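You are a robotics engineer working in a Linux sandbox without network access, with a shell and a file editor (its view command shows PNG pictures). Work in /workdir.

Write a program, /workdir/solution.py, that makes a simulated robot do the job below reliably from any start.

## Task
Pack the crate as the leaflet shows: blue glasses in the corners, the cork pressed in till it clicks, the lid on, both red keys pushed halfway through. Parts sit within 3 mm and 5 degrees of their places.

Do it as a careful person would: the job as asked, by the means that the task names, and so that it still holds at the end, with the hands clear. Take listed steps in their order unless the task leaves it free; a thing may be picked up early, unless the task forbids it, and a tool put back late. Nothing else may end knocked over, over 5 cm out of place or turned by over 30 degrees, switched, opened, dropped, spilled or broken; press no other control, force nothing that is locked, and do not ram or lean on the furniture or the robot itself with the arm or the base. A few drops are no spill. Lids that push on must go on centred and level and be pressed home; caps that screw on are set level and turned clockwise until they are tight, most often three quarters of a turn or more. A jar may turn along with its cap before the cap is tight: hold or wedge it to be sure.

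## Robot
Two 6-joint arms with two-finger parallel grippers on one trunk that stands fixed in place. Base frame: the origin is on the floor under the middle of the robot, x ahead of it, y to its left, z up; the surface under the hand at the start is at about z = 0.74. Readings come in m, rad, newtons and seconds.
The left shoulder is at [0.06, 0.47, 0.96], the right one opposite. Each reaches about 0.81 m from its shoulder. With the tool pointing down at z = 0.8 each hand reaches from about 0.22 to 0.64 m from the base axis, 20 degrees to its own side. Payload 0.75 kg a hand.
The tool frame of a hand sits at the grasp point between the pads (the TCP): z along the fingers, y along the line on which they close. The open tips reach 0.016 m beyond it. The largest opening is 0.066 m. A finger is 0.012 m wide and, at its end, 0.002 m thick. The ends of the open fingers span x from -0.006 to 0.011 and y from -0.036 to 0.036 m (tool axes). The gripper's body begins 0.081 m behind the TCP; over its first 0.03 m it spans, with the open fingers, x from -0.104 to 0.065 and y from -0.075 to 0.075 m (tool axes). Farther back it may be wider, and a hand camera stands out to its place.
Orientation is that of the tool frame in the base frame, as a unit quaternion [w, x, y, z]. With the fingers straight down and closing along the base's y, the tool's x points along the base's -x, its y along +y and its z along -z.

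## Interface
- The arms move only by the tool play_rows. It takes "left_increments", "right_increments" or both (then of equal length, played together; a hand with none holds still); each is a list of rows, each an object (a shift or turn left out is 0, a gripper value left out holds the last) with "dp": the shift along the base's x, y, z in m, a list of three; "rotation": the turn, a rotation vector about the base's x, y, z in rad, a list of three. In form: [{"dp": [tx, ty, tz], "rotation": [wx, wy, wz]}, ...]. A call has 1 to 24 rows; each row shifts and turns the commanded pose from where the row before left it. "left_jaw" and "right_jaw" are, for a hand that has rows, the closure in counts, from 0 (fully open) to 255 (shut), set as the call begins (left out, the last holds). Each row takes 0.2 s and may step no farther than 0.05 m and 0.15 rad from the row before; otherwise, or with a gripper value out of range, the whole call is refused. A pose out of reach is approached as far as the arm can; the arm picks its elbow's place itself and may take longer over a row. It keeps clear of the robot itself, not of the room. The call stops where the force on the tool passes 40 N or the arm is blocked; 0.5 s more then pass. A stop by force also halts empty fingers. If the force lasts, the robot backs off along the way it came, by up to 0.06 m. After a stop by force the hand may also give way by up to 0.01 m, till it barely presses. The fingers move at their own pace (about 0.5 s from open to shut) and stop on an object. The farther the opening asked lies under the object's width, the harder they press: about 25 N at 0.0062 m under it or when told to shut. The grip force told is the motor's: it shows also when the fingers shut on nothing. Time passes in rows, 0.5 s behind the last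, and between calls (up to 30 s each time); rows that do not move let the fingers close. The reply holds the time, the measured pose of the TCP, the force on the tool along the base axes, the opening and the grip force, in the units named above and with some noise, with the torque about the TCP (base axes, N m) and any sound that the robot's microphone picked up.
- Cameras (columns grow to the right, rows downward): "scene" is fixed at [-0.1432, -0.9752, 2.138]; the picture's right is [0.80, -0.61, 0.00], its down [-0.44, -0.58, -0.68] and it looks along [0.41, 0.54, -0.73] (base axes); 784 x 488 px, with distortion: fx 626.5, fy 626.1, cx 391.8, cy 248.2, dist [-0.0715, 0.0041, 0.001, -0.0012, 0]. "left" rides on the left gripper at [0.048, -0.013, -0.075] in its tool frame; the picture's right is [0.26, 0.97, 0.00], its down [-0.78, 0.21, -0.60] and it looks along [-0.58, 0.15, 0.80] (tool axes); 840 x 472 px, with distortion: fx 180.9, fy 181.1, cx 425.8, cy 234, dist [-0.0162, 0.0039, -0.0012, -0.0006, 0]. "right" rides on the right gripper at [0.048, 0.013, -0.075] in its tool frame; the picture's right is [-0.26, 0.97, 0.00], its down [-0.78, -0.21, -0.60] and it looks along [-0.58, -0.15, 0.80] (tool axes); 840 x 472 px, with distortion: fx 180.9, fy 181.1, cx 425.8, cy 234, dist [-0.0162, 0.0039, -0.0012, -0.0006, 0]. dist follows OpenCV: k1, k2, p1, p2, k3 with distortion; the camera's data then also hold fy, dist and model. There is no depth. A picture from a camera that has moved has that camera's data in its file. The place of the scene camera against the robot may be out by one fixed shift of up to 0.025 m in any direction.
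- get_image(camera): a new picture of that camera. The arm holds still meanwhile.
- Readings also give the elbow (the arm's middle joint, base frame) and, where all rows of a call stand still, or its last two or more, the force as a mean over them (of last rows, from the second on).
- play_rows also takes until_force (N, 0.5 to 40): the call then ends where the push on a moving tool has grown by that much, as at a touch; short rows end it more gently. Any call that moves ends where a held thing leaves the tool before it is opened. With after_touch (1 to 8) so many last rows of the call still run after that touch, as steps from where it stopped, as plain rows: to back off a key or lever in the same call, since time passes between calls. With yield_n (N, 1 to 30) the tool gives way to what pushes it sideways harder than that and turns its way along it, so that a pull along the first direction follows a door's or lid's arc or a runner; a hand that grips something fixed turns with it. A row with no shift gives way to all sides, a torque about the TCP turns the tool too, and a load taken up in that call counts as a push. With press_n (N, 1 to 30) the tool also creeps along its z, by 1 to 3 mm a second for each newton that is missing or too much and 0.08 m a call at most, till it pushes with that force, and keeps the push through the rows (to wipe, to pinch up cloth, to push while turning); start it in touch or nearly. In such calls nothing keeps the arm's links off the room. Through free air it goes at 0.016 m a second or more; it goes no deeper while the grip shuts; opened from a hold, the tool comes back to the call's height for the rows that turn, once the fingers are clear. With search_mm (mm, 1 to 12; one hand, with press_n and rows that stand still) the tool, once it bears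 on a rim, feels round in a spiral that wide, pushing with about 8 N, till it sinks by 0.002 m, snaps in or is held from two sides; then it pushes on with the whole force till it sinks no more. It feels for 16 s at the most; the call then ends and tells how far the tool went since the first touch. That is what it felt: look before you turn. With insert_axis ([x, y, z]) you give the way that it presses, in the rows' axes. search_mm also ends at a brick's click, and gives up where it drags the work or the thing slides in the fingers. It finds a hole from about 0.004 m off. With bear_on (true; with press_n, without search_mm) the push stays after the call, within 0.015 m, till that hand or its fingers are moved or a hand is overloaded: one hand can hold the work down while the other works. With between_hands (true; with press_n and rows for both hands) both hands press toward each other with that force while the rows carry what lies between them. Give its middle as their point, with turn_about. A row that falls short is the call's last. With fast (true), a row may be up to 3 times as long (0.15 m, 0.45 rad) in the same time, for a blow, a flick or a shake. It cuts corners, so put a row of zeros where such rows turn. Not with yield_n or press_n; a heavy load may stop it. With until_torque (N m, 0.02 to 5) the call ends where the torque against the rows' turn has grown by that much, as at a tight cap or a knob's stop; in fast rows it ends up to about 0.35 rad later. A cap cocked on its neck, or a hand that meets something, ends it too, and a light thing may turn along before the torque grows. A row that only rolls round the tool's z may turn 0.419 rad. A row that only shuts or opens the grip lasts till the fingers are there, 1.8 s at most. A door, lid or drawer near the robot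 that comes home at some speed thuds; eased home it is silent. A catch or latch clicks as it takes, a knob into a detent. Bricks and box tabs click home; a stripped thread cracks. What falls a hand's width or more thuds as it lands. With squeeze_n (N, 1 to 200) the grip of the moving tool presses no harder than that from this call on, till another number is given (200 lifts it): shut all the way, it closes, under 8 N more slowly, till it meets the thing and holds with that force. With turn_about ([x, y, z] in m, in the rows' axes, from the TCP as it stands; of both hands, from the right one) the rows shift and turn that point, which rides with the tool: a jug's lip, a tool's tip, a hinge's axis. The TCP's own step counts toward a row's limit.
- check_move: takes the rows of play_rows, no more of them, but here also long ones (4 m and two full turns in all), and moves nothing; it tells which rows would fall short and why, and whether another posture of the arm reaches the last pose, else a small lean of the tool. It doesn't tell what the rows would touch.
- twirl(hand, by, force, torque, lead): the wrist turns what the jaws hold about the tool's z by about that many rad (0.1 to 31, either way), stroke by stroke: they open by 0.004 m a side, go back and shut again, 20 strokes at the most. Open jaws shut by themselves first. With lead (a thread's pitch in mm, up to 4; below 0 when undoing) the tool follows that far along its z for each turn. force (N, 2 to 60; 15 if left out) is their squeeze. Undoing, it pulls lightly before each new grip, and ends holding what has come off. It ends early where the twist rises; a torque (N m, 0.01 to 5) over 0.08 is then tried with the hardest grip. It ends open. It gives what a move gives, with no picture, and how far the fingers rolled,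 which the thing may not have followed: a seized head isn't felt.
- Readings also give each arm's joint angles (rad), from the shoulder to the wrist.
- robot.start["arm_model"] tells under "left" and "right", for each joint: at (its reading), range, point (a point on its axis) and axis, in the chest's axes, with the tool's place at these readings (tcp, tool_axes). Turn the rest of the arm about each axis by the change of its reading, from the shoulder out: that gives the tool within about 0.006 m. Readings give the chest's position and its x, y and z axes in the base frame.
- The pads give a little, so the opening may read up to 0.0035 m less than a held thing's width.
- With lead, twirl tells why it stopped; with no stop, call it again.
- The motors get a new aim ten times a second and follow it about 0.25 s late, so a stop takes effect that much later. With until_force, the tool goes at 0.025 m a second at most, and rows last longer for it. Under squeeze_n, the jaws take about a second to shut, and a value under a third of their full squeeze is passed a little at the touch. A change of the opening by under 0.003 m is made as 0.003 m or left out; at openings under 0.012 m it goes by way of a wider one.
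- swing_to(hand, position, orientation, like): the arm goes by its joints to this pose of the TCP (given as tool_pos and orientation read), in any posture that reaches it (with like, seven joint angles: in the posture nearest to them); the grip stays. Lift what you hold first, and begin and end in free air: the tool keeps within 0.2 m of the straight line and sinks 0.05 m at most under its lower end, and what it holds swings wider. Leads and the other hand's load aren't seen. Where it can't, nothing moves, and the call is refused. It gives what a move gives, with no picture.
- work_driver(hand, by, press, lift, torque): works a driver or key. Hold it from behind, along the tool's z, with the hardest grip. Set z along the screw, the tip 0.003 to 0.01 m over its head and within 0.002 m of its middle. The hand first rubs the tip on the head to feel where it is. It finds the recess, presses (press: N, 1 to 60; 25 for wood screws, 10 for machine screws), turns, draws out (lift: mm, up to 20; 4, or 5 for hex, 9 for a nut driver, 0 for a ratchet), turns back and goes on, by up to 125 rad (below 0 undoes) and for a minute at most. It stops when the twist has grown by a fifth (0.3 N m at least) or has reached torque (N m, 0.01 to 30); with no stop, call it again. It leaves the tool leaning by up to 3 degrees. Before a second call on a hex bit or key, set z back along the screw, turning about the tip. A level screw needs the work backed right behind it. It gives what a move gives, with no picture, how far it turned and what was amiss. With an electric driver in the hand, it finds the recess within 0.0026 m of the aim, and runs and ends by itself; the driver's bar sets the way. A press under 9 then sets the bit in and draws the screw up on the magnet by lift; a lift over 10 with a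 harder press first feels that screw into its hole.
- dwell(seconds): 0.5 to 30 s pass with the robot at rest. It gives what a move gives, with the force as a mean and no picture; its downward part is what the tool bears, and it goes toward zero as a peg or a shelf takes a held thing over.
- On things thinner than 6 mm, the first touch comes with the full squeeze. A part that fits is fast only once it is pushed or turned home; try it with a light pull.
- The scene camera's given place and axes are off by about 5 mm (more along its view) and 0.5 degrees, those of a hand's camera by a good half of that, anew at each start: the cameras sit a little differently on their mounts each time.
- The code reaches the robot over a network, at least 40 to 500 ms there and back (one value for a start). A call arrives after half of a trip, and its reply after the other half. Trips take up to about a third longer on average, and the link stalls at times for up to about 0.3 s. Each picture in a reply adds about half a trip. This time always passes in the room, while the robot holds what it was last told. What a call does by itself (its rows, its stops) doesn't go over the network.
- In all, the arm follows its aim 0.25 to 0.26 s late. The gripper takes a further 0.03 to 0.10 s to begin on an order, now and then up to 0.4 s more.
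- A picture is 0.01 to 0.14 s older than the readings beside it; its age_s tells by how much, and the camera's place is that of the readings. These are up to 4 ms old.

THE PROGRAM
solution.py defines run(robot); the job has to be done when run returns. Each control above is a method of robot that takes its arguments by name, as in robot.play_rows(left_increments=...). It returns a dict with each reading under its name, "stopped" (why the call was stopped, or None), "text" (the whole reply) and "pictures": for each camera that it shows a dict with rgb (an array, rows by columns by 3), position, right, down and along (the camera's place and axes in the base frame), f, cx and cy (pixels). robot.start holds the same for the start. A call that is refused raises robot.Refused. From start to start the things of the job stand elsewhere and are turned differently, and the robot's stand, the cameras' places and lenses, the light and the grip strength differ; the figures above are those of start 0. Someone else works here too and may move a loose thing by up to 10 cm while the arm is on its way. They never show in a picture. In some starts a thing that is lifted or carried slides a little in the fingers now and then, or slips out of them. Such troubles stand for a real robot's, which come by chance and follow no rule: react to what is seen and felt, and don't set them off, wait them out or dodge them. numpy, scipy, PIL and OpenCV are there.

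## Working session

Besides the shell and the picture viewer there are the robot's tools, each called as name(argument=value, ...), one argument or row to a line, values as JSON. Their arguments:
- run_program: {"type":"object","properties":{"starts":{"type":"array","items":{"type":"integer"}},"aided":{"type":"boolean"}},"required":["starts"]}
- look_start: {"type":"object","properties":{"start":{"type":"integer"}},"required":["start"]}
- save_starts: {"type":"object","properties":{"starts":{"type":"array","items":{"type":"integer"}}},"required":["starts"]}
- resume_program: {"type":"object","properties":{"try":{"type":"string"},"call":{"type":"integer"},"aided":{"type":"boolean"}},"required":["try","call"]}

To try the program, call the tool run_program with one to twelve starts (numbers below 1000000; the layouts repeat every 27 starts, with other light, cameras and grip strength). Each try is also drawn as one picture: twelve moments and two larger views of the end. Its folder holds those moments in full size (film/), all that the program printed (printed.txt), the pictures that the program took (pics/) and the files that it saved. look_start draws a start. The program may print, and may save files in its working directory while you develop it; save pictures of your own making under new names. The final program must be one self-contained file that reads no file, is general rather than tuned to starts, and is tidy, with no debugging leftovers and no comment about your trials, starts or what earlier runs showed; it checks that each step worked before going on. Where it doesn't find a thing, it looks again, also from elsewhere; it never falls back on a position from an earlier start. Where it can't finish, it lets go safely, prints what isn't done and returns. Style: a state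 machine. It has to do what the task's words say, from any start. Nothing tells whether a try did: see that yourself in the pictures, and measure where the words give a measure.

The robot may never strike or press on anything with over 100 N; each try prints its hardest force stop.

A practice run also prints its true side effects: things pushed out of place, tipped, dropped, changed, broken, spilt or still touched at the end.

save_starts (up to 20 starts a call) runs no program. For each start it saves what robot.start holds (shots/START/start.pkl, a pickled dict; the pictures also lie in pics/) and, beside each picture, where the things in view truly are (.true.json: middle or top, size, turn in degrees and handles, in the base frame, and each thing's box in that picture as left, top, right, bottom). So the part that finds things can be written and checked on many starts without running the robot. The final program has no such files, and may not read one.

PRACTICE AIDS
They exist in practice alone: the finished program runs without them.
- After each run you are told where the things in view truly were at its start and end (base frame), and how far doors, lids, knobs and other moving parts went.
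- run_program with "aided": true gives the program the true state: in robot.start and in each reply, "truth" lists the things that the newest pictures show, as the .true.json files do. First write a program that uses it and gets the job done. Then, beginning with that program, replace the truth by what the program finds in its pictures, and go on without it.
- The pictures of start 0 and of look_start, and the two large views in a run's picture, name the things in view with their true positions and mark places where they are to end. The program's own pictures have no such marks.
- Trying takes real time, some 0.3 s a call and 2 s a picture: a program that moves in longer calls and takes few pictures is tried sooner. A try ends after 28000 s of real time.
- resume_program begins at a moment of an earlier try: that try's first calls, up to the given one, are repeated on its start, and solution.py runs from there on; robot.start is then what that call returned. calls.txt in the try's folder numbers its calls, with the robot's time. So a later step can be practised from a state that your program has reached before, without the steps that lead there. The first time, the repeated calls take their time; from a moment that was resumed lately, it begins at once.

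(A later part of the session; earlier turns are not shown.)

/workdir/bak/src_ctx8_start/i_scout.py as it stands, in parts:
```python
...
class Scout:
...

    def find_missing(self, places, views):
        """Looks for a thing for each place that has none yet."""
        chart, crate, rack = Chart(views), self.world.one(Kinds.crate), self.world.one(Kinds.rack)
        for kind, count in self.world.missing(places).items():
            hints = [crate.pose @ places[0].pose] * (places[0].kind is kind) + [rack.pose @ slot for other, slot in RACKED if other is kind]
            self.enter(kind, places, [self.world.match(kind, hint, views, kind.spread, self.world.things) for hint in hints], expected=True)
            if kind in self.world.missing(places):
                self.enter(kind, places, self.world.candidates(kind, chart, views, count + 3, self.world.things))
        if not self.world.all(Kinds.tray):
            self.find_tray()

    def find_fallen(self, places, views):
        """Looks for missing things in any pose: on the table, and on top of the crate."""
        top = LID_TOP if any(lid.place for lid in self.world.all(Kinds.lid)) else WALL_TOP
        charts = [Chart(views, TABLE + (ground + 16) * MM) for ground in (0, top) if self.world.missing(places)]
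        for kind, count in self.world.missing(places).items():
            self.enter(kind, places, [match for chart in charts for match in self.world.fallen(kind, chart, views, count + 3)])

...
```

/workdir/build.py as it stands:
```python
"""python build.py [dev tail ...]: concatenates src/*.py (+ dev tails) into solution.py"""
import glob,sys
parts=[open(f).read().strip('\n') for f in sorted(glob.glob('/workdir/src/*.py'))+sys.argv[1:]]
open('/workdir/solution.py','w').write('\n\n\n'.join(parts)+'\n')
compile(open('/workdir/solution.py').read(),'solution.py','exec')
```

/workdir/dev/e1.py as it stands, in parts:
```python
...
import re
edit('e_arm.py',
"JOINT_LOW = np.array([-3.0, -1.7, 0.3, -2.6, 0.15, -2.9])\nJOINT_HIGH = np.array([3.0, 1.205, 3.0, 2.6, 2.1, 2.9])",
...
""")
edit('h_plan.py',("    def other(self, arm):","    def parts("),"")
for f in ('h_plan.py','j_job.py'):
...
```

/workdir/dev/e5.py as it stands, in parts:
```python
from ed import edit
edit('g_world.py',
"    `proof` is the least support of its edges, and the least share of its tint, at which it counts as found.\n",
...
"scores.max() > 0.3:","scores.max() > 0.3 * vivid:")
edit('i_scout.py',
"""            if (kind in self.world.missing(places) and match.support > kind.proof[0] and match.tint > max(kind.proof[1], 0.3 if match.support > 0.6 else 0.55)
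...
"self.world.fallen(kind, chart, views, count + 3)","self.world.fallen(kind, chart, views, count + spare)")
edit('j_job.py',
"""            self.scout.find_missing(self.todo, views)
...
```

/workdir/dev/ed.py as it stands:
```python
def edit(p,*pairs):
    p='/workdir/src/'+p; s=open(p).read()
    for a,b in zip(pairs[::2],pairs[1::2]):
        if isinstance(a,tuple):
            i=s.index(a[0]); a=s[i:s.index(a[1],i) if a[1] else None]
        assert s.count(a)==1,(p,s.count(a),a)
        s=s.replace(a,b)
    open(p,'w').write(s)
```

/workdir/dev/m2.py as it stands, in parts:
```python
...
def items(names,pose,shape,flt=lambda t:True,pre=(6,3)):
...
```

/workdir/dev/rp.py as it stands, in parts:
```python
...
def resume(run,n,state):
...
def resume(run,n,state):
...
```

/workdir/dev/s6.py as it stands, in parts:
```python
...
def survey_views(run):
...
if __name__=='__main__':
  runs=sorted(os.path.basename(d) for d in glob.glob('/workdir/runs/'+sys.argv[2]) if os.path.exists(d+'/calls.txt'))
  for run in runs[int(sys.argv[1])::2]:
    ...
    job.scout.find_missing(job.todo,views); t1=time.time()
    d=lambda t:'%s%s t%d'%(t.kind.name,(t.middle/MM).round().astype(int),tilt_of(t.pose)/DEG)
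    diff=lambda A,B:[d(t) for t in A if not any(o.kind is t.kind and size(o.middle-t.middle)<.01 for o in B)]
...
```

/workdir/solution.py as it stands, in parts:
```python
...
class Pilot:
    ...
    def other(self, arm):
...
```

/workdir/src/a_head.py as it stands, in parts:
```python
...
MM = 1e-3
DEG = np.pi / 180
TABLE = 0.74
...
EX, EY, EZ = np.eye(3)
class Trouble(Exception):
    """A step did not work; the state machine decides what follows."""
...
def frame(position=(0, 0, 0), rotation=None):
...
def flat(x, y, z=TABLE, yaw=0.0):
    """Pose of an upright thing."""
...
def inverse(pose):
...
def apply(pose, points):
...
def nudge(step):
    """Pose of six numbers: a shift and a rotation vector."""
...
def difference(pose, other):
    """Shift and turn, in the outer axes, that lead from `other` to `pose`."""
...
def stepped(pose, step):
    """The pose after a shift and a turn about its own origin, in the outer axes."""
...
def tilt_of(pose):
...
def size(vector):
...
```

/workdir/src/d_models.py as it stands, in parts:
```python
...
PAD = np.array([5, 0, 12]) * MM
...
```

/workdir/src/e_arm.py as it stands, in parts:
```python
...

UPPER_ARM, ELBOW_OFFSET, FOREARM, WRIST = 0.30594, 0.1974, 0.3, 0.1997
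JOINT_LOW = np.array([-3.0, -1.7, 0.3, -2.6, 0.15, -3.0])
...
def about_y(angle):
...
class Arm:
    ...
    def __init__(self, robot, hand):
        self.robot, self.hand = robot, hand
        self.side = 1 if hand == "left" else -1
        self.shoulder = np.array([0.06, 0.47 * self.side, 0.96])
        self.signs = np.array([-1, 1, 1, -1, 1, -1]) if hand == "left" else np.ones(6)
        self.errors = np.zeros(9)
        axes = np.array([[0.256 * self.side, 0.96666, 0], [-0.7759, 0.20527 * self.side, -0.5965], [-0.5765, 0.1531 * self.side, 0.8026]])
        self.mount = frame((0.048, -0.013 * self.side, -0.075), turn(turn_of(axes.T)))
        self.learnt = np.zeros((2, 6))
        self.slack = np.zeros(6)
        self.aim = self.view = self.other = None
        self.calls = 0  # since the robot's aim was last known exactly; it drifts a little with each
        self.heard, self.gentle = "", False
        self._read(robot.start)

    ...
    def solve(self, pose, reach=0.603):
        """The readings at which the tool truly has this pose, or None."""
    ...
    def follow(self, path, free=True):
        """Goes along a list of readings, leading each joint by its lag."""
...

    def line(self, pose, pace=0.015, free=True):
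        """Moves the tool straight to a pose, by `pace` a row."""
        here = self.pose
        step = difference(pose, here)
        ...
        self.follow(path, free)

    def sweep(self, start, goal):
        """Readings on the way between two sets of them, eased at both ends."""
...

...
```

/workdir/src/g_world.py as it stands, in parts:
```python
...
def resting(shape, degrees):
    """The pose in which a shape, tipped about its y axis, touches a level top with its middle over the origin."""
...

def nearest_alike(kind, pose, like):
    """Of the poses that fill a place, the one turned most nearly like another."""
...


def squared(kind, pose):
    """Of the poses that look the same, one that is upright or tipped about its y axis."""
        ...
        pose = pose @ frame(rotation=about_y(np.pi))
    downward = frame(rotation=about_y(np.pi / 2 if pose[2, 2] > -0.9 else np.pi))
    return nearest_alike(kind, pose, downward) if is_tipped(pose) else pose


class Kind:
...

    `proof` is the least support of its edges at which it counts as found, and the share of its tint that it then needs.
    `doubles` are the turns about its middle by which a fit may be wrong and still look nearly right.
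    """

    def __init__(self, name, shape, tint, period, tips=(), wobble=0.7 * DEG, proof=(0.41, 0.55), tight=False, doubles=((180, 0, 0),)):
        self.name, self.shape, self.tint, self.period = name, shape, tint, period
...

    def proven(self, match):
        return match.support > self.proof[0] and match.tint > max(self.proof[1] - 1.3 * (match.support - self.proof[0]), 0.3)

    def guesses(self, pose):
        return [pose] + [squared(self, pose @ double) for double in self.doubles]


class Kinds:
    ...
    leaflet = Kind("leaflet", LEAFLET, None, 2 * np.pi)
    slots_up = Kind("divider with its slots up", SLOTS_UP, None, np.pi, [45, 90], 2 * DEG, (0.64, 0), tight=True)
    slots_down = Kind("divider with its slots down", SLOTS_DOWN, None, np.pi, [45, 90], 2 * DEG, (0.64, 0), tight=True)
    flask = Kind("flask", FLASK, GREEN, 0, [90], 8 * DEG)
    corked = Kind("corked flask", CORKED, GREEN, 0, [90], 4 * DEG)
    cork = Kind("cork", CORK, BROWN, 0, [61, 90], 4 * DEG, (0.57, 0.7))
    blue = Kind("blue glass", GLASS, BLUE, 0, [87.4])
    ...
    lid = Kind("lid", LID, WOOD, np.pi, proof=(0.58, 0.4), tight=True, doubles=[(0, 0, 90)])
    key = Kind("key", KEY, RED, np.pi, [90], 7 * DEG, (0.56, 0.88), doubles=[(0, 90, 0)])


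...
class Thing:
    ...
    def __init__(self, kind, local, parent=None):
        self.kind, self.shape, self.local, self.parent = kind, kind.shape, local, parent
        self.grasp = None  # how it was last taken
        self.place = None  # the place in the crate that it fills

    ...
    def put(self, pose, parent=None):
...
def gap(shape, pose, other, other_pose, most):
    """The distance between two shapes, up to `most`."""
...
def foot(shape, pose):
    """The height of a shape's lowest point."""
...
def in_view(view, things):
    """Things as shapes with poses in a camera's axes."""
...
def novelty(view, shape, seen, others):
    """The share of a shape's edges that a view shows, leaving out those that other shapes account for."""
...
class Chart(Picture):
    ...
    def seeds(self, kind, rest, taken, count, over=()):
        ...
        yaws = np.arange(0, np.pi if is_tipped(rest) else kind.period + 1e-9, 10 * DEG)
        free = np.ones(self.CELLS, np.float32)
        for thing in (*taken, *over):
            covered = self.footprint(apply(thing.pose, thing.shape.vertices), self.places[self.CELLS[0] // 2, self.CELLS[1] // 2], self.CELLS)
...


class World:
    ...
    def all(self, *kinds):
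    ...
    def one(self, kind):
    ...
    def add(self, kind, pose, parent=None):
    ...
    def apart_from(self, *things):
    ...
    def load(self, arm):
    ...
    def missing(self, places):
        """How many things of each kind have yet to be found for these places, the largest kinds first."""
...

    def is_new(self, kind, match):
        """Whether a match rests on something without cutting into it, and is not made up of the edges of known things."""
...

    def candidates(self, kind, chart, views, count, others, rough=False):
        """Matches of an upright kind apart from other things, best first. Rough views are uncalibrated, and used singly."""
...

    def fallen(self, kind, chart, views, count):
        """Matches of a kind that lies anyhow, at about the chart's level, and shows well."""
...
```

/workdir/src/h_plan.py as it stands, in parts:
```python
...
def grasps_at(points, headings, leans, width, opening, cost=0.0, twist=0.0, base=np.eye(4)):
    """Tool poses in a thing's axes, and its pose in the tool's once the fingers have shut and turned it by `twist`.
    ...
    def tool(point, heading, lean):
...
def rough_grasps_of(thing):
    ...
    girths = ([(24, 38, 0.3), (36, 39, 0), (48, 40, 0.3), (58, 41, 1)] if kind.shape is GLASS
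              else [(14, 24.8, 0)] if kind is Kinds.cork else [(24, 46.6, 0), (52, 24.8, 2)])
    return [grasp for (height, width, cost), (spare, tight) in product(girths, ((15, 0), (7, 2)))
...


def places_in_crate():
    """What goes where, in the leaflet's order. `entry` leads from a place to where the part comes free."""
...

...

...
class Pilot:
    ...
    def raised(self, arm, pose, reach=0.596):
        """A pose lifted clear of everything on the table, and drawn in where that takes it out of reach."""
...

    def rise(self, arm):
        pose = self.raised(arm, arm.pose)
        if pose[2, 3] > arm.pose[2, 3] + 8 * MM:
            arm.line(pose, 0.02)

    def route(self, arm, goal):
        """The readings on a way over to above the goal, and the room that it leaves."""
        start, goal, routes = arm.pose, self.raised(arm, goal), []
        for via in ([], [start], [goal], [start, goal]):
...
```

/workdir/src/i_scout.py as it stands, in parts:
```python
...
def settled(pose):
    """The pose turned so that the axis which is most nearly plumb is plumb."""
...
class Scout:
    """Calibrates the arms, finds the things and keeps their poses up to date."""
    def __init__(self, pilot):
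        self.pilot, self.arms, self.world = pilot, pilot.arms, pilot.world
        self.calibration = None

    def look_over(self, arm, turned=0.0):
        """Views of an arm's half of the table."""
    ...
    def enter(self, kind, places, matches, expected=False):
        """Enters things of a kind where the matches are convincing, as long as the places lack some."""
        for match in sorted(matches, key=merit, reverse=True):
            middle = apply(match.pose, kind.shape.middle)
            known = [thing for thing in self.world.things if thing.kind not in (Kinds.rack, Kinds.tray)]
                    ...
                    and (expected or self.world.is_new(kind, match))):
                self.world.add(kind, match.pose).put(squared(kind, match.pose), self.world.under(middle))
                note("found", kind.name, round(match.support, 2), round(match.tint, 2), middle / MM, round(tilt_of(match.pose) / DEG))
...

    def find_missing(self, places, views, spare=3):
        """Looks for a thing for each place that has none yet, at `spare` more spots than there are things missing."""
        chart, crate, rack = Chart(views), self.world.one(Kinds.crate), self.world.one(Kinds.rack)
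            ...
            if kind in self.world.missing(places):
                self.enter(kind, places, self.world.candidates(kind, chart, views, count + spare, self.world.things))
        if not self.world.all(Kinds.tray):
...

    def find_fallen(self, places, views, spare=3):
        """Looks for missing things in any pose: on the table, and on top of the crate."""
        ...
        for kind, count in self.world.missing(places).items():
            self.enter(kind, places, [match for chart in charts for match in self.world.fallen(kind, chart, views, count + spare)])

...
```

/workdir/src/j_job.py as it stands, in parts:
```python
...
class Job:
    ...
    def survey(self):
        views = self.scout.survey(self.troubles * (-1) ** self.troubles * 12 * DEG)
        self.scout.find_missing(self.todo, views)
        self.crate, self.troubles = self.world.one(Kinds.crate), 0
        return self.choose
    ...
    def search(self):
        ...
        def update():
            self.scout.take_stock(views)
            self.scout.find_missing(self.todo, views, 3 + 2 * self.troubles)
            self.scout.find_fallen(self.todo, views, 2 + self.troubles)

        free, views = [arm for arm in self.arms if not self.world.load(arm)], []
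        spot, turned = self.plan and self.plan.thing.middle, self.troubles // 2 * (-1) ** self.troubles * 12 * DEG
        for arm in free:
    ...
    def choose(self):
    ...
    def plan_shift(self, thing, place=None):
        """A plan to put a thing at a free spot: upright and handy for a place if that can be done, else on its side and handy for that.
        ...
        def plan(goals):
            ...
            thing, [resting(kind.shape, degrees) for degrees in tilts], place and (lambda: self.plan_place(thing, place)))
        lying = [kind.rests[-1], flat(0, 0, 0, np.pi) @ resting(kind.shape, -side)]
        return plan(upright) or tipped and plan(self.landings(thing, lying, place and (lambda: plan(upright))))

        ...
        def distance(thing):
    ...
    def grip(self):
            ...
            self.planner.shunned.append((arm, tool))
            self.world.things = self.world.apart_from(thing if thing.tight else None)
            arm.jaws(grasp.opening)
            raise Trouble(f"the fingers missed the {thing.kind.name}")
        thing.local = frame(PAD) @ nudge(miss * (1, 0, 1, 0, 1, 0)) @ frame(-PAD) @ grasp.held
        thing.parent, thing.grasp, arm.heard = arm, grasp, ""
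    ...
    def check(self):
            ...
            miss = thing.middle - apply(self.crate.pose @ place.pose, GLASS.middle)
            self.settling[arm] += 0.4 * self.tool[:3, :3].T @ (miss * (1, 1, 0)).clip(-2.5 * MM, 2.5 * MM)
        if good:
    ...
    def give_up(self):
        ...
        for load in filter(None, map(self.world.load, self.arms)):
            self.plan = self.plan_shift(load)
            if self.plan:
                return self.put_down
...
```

```bash
cd /workdir/dev; cat > e6.py <<'EOF'
from ed import edit
edit('g_world.py',
"    `proof` is the least support of its edges at which it counts as found, and the share of its tint that it then needs.\n",
"    `proof` is the share of its edges that must show for it to count as found, and the share of its tint that it then needs.\n",
"proof=(0.41, 0.55), tight","proof=(0.44, 0.52), tight",
("    def proven(self, match):","    def guesses("),
'''    def tinted(self, match):
        """Whether a match has enough of the tint; the better its edges, the less will do."""
        return match.tint > max(self.proof[1] - 1.3 * (match.support - self.proof[0]), 0.3)

''',
"SLOTS_UP, None, np.pi, [45, 90], 2 * DEG, (0.64, 0)","SLOTS_UP, None, np.pi, [45, 90], 2 * DEG, (0.63, 0)",
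"SLOTS_DOWN, None, np.pi, [45, 90], 2 * DEG, (0.64, 0)","SLOTS_DOWN, None, np.pi, [45, 90], 2 * DEG, (0.63, 0)",
"4 * DEG, (0.57, 0.7))","4 * DEG, (0.63, 0.7))",
"(0.56, 0.88), doubles","(0.6, 0.8), doubles",
("    def is_new(self, kind, match):","    def candidates("),
'''    def evidence(self, kind, match):
        """The share of a match's edges that show and are not those of known things; 0 if it floats or cuts into something."""
        space = min([foot(kind.shape, match.pose) - TABLE] + [gap(kind.shape, match.pose, other.shape, other.pose, 0.02) for other in self.things])
        shares = (novelty(view, kind.shape, inverse(view.pose) @ match.pose, in_view(view, self.things)) for view in match.views[:2])
        return np.mean(list(shares)) if -6 * MM < space < 10 * MM else 0.0

''',
"        free = np.ones(self.CELLS, np.float32)\n",
"        free = (np.linalg.norm(abs(self.places) - SHOULDER[:2], axis=2) < 0.7 + 2 * kind.shape.radius).astype(np.float32)\n")
edit('e_arm.py',"UPPER_ARM, ELBOW_OFFSET,","SHOULDER = np.array([0.06, 0.47, 0.96])\nUPPER_ARM, ELBOW_OFFSET,",
"np.array([0.06, 0.47 * self.side, 0.96])","SHOULDER * (1, self.side, 1)")
edit('i_scout.py',
"        self.calibration = None\n","        self.calibration = None\n        self.effort = 0  # the more searches have failed, the more spots are tried, and the less proof will do\n",
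("        for match in sorted(matches, key=merit, reverse=True):\n            middle","                self.world.add(kind, match.pose)"),
"""        need = max(kind.proof[0] - min(0.03 * self.effort, 0.1), 0.42)
        for match in sorted(matches, key=merit, reverse=True):
            middle = apply(match.pose, kind.shape.middle)
            known = [thing for thing in self.world.things if thing.kind not in (Kinds.rack, Kinds.tray)]
            if (kind in self.world.missing(places) and match.support > need - 0.1 and kind.tinted(match)
                    and all(thing.shape.distance(apply(inverse(thing.pose), [middle]))[0] > 3 * MM for thing in known)
                    and (match.support if expected else self.world.evidence(kind, match)) > need):
""",
'''    def find_missing(self, places, views, spare=3):
        """Looks for a thing for each place that has none yet, at `spare` more spots than there are things missing."""''','''    def find_missing(self, places, views):
        """Looks for a thing for each place that has none yet."""''',
"self.world.candidates(kind, chart, views, count + spare, self.world.things)","self.world.candidates(kind, chart, views, count + 4 + 2 * self.effort, self.world.things)",
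"def find_fallen(self, places, views, spare=3):","def find_fallen(self, places, views):",
"self.world.fallen(kind, chart, views, count + spare)","self.world.fallen(kind, chart, views, count + 2 + self.effort)")
edit('j_job.py',
"""            self.scout.find_missing(self.todo, views, 3 + 2 * self.troubles)
            self.scout.find_fallen(self.todo, views, 2 + self.troubles)""","""            self.scout.find_missing(self.todo, views)
            self.scout.find_fallen(self.todo, views)""",
"        free, views = [arm for arm in self.arms if not self.world.load(arm)], []\n",
"        free, views, self.scout.effort = [arm for arm in self.arms if not self.world.load(arm)], [], self.troubles\n",
"self.world.things = self.world.apart_from(thing if thing.tight else None)",
"self.world.things = self.world.apart_from(thing if thing.tight or self.planner.shunned[1:] and thing.shape.radius < 0.05 else None)")
EOF
python e6.py; cat >> rp.py <<'EOF'
Scout.effort=0
EOF
cat > s7.py <<'EOF'
from s6 import *
runs=sorted(os.path.basename(d) for d in glob.glob('/workdir/runs/'+sys.argv[2]) if os.path.exists(d+'/calls.txt'))
for run in runs[int(sys.argv[1])::2]:
    try: job,views=survey_views(run)
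    except Exception as e: print(run,'skip',repr(e)); continue
    W=job.world; old=list(W.things); small=(Kinds.cork,Kinds.key,Kinds.flask,Kinds.blue,Kinds.orange,Kinds.lid,Kinds.tray,Kinds.slots_up,Kinds.slots_down)
    W.things=[t for t in old if t.kind not in small]; t0=time.time()
    job.scout.find_missing(job.todo,views); t1=time.time()
    d=lambda t:'%s%s t%d'%(t.kind.name,(t.middle/MM).round().astype(int),tilt_of(t.pose)/DEG)
    diff=lambda A,B:[d(t) for t in A if not any(o.kind is t.kind and size(o.middle-t.middle)<.01 for o in B)]
    n=len(W.things); m={k.name:c for k,c in W.missing(job.todo).items()}; a,b=diff(old,W.things),diff(W.things,old); job.scout.find_fallen(job.todo,views)
    print(run,'%.0fs'%(t1-t0),'lost',a,'new',b,'missing',m,'fallen',[d(t) for t in W.things[n:]],flush=True)
EOF
python s7.py 0 '01[79]_*' > /tmp/o0 2>&1 & python s7.py 1 '01[79]_*' > /tmp/o1 2>&1; wait; cat /tmp/o0 /tmp/o1 | cut -c1-220
```

```text
017_start41 skip IndexError('list index out of range')
017_start43 15s lost [] new ['key[643  81 747] t1'] missing {} fallen []
017_start46 14s lost [] new [] missing {} fallen []
017_start49 14s lost [] new ['key[640  87 749] t1'] missing {} fallen []
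017_start51 11s lost [] new [] missing {} fallen []
017_start53 skip IndexError('list index out of range')
019_start55 12s lost [] new [] missing {} fallen []
019_start64 13s lost [] new ['orange glass[ 522 -299  778] t0', 'key[650 360 748] t0'] missing {} fallen []
019_start67 13s lost [] new ['key[666  79 749] t2'] missing {} fallen []
019_start78 11s lost [] new [] missing {} fallen []
019_start87 13s lost ['divider with its slots down[682 262 769] t0'] new ['orange glass[ 527 -311  779] t2'] missing {'divider with its slots down': 1} fallen []
017_start42 16s lost [] new [] missing {} fallen []
017_start45 13s lost [] new [] missing {} fallen []
017_start48 skip StopIteration('diverged at 4: get_image vs play_rows')
017_start50 skip IndexError('list index out of range')
017_start52 14s lost [] new ['cork[487 378 756] t2'] missing {} fallen []
019_start54 12s lost [] new ['orange glass[ 462 -258  778] t0', 'cork[315 408 751] t4'] missing {} fallen []
019_start56 12s lost [] new [] missing {} fallen []
019_start66 13s lost [] new ['cork[455 409 758] t2'] missing {} fallen []
019_start71 12s lost [] new [] missing {} fallen []
019_start84 12s lost ['divider with its slots down[620 296 769] t0'] new [] missing {'divider with its slots down': 1} fallen []
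019_start88 13s lost [] new ['orange glass[ 478 -355  779] t0'] missing {'orange glass': 1, 'cork': 1} fallen ['orange glass[ 481 -419  782] t17', 'cork[418 277 753] t93']
```

```bash
cd /workdir/dev; cat > e7.py <<'EOF'
from ed import edit
edit('h_plan.py',
("              else [(14, 24.8, 0)] if kind is Kinds.cork","def places_in_crate"),
"""              else [(12, 24.8, 0)] if kind is Kinds.cork else [(24, 46.6, 0), (52, 24.8, 2)])
    twists = range(0, 180, 30) if is_inverted(thing.pose) else [0]
    return [grasp for (height, width, cost), (spare, tight), twist in product(girths, ((15, 0), (7, 2)), twists)
            for grasp in grasps_at([(0, 0, 0)], (0, 180), leans, width, width + spare, cost + tight, twist, frame(height * MM * EZ, about_y(-tilt)))]


""",
("    def rise(self, arm):","    def route("),
'''    def rise(self, arm):
        """Lifts a hand straight up, or by the shoulder alone where the wrist cannot follow."""
        pose = self.raised(arm, arm.pose)
        lift = pose[2, 3] - arm.pose[2, 3]
        if lift > 8 * MM:
            arm.follow(arm.straight(pose, 0.02) or arm.sweep(arm.joints, arm.joints - np.eye(6)[1] * lift / 0.35))

''')
edit('e_arm.py',
("    def line(self, pose, pace=0.015, free=True):","    def sweep("),
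'''    def straight(self, pose, pace):
        """Readings every `pace` on the straight way to a pose, or None."""
        here = self.pose
        step = difference(pose, here)
        count = int(max(size(step[:3]) / pace, size(step[3:]) / (5 * pace))) + 1
        path = [self.solve(stepped(here, step * (k + 1) / count), 0.6055) for k in range(count)]
        return None if any(joints is None for joints in path) else path

    def line(self, pose, pace=0.015, free=True):
        path = self.straight(pose, pace)
        if not path:
            raise Trouble(f"the {self.hand} arm cannot go straight there")
        self.follow(path, free)

''')
edit('g_world.py',
"def nearest_alike(","def is_inverted(pose):\n    return bool(tilt_of(pose) > 155 * DEG)\n\n\ndef nearest_alike(",
"about_y(np.pi / 2 if pose[2, 2] > -0.9 else np.pi)","about_y(np.pi if is_inverted(pose) else np.pi / 2)",
"        self.grasp = None  # how it was last taken\n","        self.grasp = self.origin = None  # how and where it was last taken\n")
edit('j_job.py',
"        lying = [kind.rests[-1], flat(0, 0, 0, np.pi) @ resting(kind.shape, -side)]\n",
"        lying = [flat(0, 0, 0, np.pi * (sign < 0)) @ resting(kind.shape, sign * (side + more)) for more, sign in product((0, 20, -20), (1, -1))]\n",
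"        thing.local = frame(PAD) @ nudge(miss","        thing.origin = thing.pose\n        thing.local = frame(PAD) @ nudge(miss",
"            self.plan = self.plan_shift(load)\n","            self.plan = self.plan_shift(load) or self.planner.plan(load, [(load.origin, 0)], [])\n")
EOF
python e7.py; cat > c11.py <<'EOF'
from rp import *
np.set_printoptions(precision=2,suppress=True,linewidth=200)
job,robot=resume('019_start71',293,'choose'); w=job.world; c=w.one(Kinds.cork)
for k in range(6):
    t0=time.time()
    try: job.choose()
    except Trouble as e: print(e); break
    p=job.plan; tool=p.thing.pose@p.grasp.pose; end=p.goal@inverse(p.grasp.held)
    print(p.thing.kind.name,p.arm.hand,round(p.cost,1),p.thing.middle,round(tilt_of(p.thing.pose)/DEG),'->',p.goal[:3,3],round(tilt_of(p.goal)/DEG),tool[:3,2],end[:3,2],bool(p.place),round(time.time()-t0,1))
    if p.place: break
    p.thing.put(squared(p.thing.kind,settled(p.goal)))
EOF
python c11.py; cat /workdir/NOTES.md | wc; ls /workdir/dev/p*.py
```

```text
cork left 15.9 [0.45 0.12 0.75] 178 -> [0.34 0.2  0.76] 110 [-0.25 -0.46 -0.85] [-0.63  0.   -0.78] False 29.1
cork left 9.0 [0.33 0.2  0.76] 90 -> [0.27 0.2  0.74] 20 [ 0.5  -0.   -0.87] [-0.64  0.   -0.77] False 2.0
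cork left 1.9 [0.27 0.2  0.75] 0 -> [0.32 0.   0.8 ] 0 [-0.17 -0.04 -0.98] [-0.12 -0.12 -0.99] True 0.3
     23     539    3552
/workdir/dev/p1.py
/workdir/dev/p2.py
/workdir/dev/p3.py
/workdir/dev/pics.py
```

```bash
cd /workdir/dev; python p1.py $(seq 0 2 26) > /tmp/o0 2>&1 & python p1.py $(seq 1 2 26) > /tmp/o1 2>&1; wait; cat /tmp/o0 /tmp/o1 | sort -n | cut -c1-200
```

```text
0 8s *crateL:0.3/4 lidR:4.1/40 keyL:4.3/9 *keyL:9.2/35 keyL:2.0/9
1 5s *crateL:0.3/4 lidR:2.5/36 keyL:3.9/9 keyL:3.4/0
2 7s *crateL:0.3/4 lidR:2.1/36 keyL:4.2/20 *keyL:5.2/5 keyL:2.1/9
3 7s *crateL:0.3/4 lidR:7.6/48 keyL:4.3/9 *keyL:10.3/29 keyL:2.1/9
4 5s *crateL:0.3/4 via lidR:4.0/44 keyL:3.6/9 keyL:2.7/0
5 7s *crateL:0.3/4 lidR:1.7/32 keyL:4.8/10 *keyL:7.6/25 keyL:2.0/9
6 5s *keyL:3.1/5 *crateL:1.3/15 *rackL:0.0/10 *rackL:0.0/0 lidR:5.2/48 keyL:5.2/20 keyL:2.0/9
7 5s *keyL:2.4/4 *crateR:0.4/10 lidR:1.0/24 keyL:3.4/20 keyL:4.1/20
8 4s *crateL:0.3/4 via lidR:2.6/36 keyL:3.4/9 keyL:3.9/0
9 4s *crateL:0.3/4 via lidR:2.8/36 keyL:3.2/20 keyL:2.1/0
10 24s *crateR:0.3/4 *rackL:0.0/10 *rackL:0.0/0 lidR:4.3/44 keyL:4.7/20 *keyL:19.6/25 *keyL:8.7/19 keyL:4.3/19
11 5s *keyL:4.9/14 *crateL:0.3/4 via lidR:2.5/36 keyL:3.3/20 keyL:6.5/0
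12 5s *crateL:0.3/4 via lidR:14.4/51 keyL:4.1/20 keyL:2.7/9
13 7s *keyL:2.2/4 *crateL:1.4/15 *rackL:0.8/0 *rackL:0.5/0 lidR:3.4/40 keyL:3.4/20 *keyL:11.8/45 keyL:2.0/9
14 7s *crateL:0.3/4 lidR:3.0/40 keyL:4.3/9 *keyL:16.6/45 keyL:2.1/9
15 7s *crateL:0.3/4 lidR:1.8/32 keyL:3.8/9 *keyL:8.0/30 keyL:2.0/9
16 7s *crateL:0.3/4 via lidR:5.1/51 keyL:8.8/9 *keyL:9.3/35 keyL:2.0/9
17 28s *crateL:0.3/4 lidR:3.8/40 keyL:3.4/9 *keyL:17.2/15 *keyL:8.7/19 keyL:4.3/19
18 5s *keyL:3.3/4 *crateL:0.3/4 via lidR:3.3/40 keyL:5.2/20 keyL:2.4/0
19 5s *keyR:2.6/0 *crateL:0.3/4 lidR:3.0/40 keyR:4.6/0 keyL:2.5/9
20 7s *crateR:0.3/4 lidR:2.3/36 keyR:8.1/29 *keyL:11.5/0 keyL:2.0/9
21 5s *crateL:0.3/4 lidR:4.1/40 keyL:3.3/20 keyL:2.8/0
22 7s *crateL:0.3/4 lidR:3.8/40 keyL:3.1/20 *keyL:11.7/40 keyL:2.1/9
23 5s *crateL:0.3/4 via lidR:5.1/48 keyL:3.4/20 keyL:3.5/0
24 6s *keyR:3.2/9 *keyL:2.2/4 *crateL:1.4/15 *rackL:1.3/10 *rackL:0.5/0 lidR:4.5/44 keyR:2.5/9 keyL:2.5/10
25 5s *crateL:0.3/4 via lidR:2.8/36 keyL:3.2/20 keyL:2.8/0
26 4s *crateL:0.3/4 via lidR:3.7/44 keyL:3.4/9 keyL:2.3/9
```

```bash
cd /workdir; sed -i 's/self.settling\[arm\] += 0.4 \*/self.settling[arm] += 0.3 */' src/j_job.py; python build.py dev/x3.py; python -c "import ast;ast.parse(open('solution.py').read())"; cat dev/mode.py | wc -c
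```

```text
0
```

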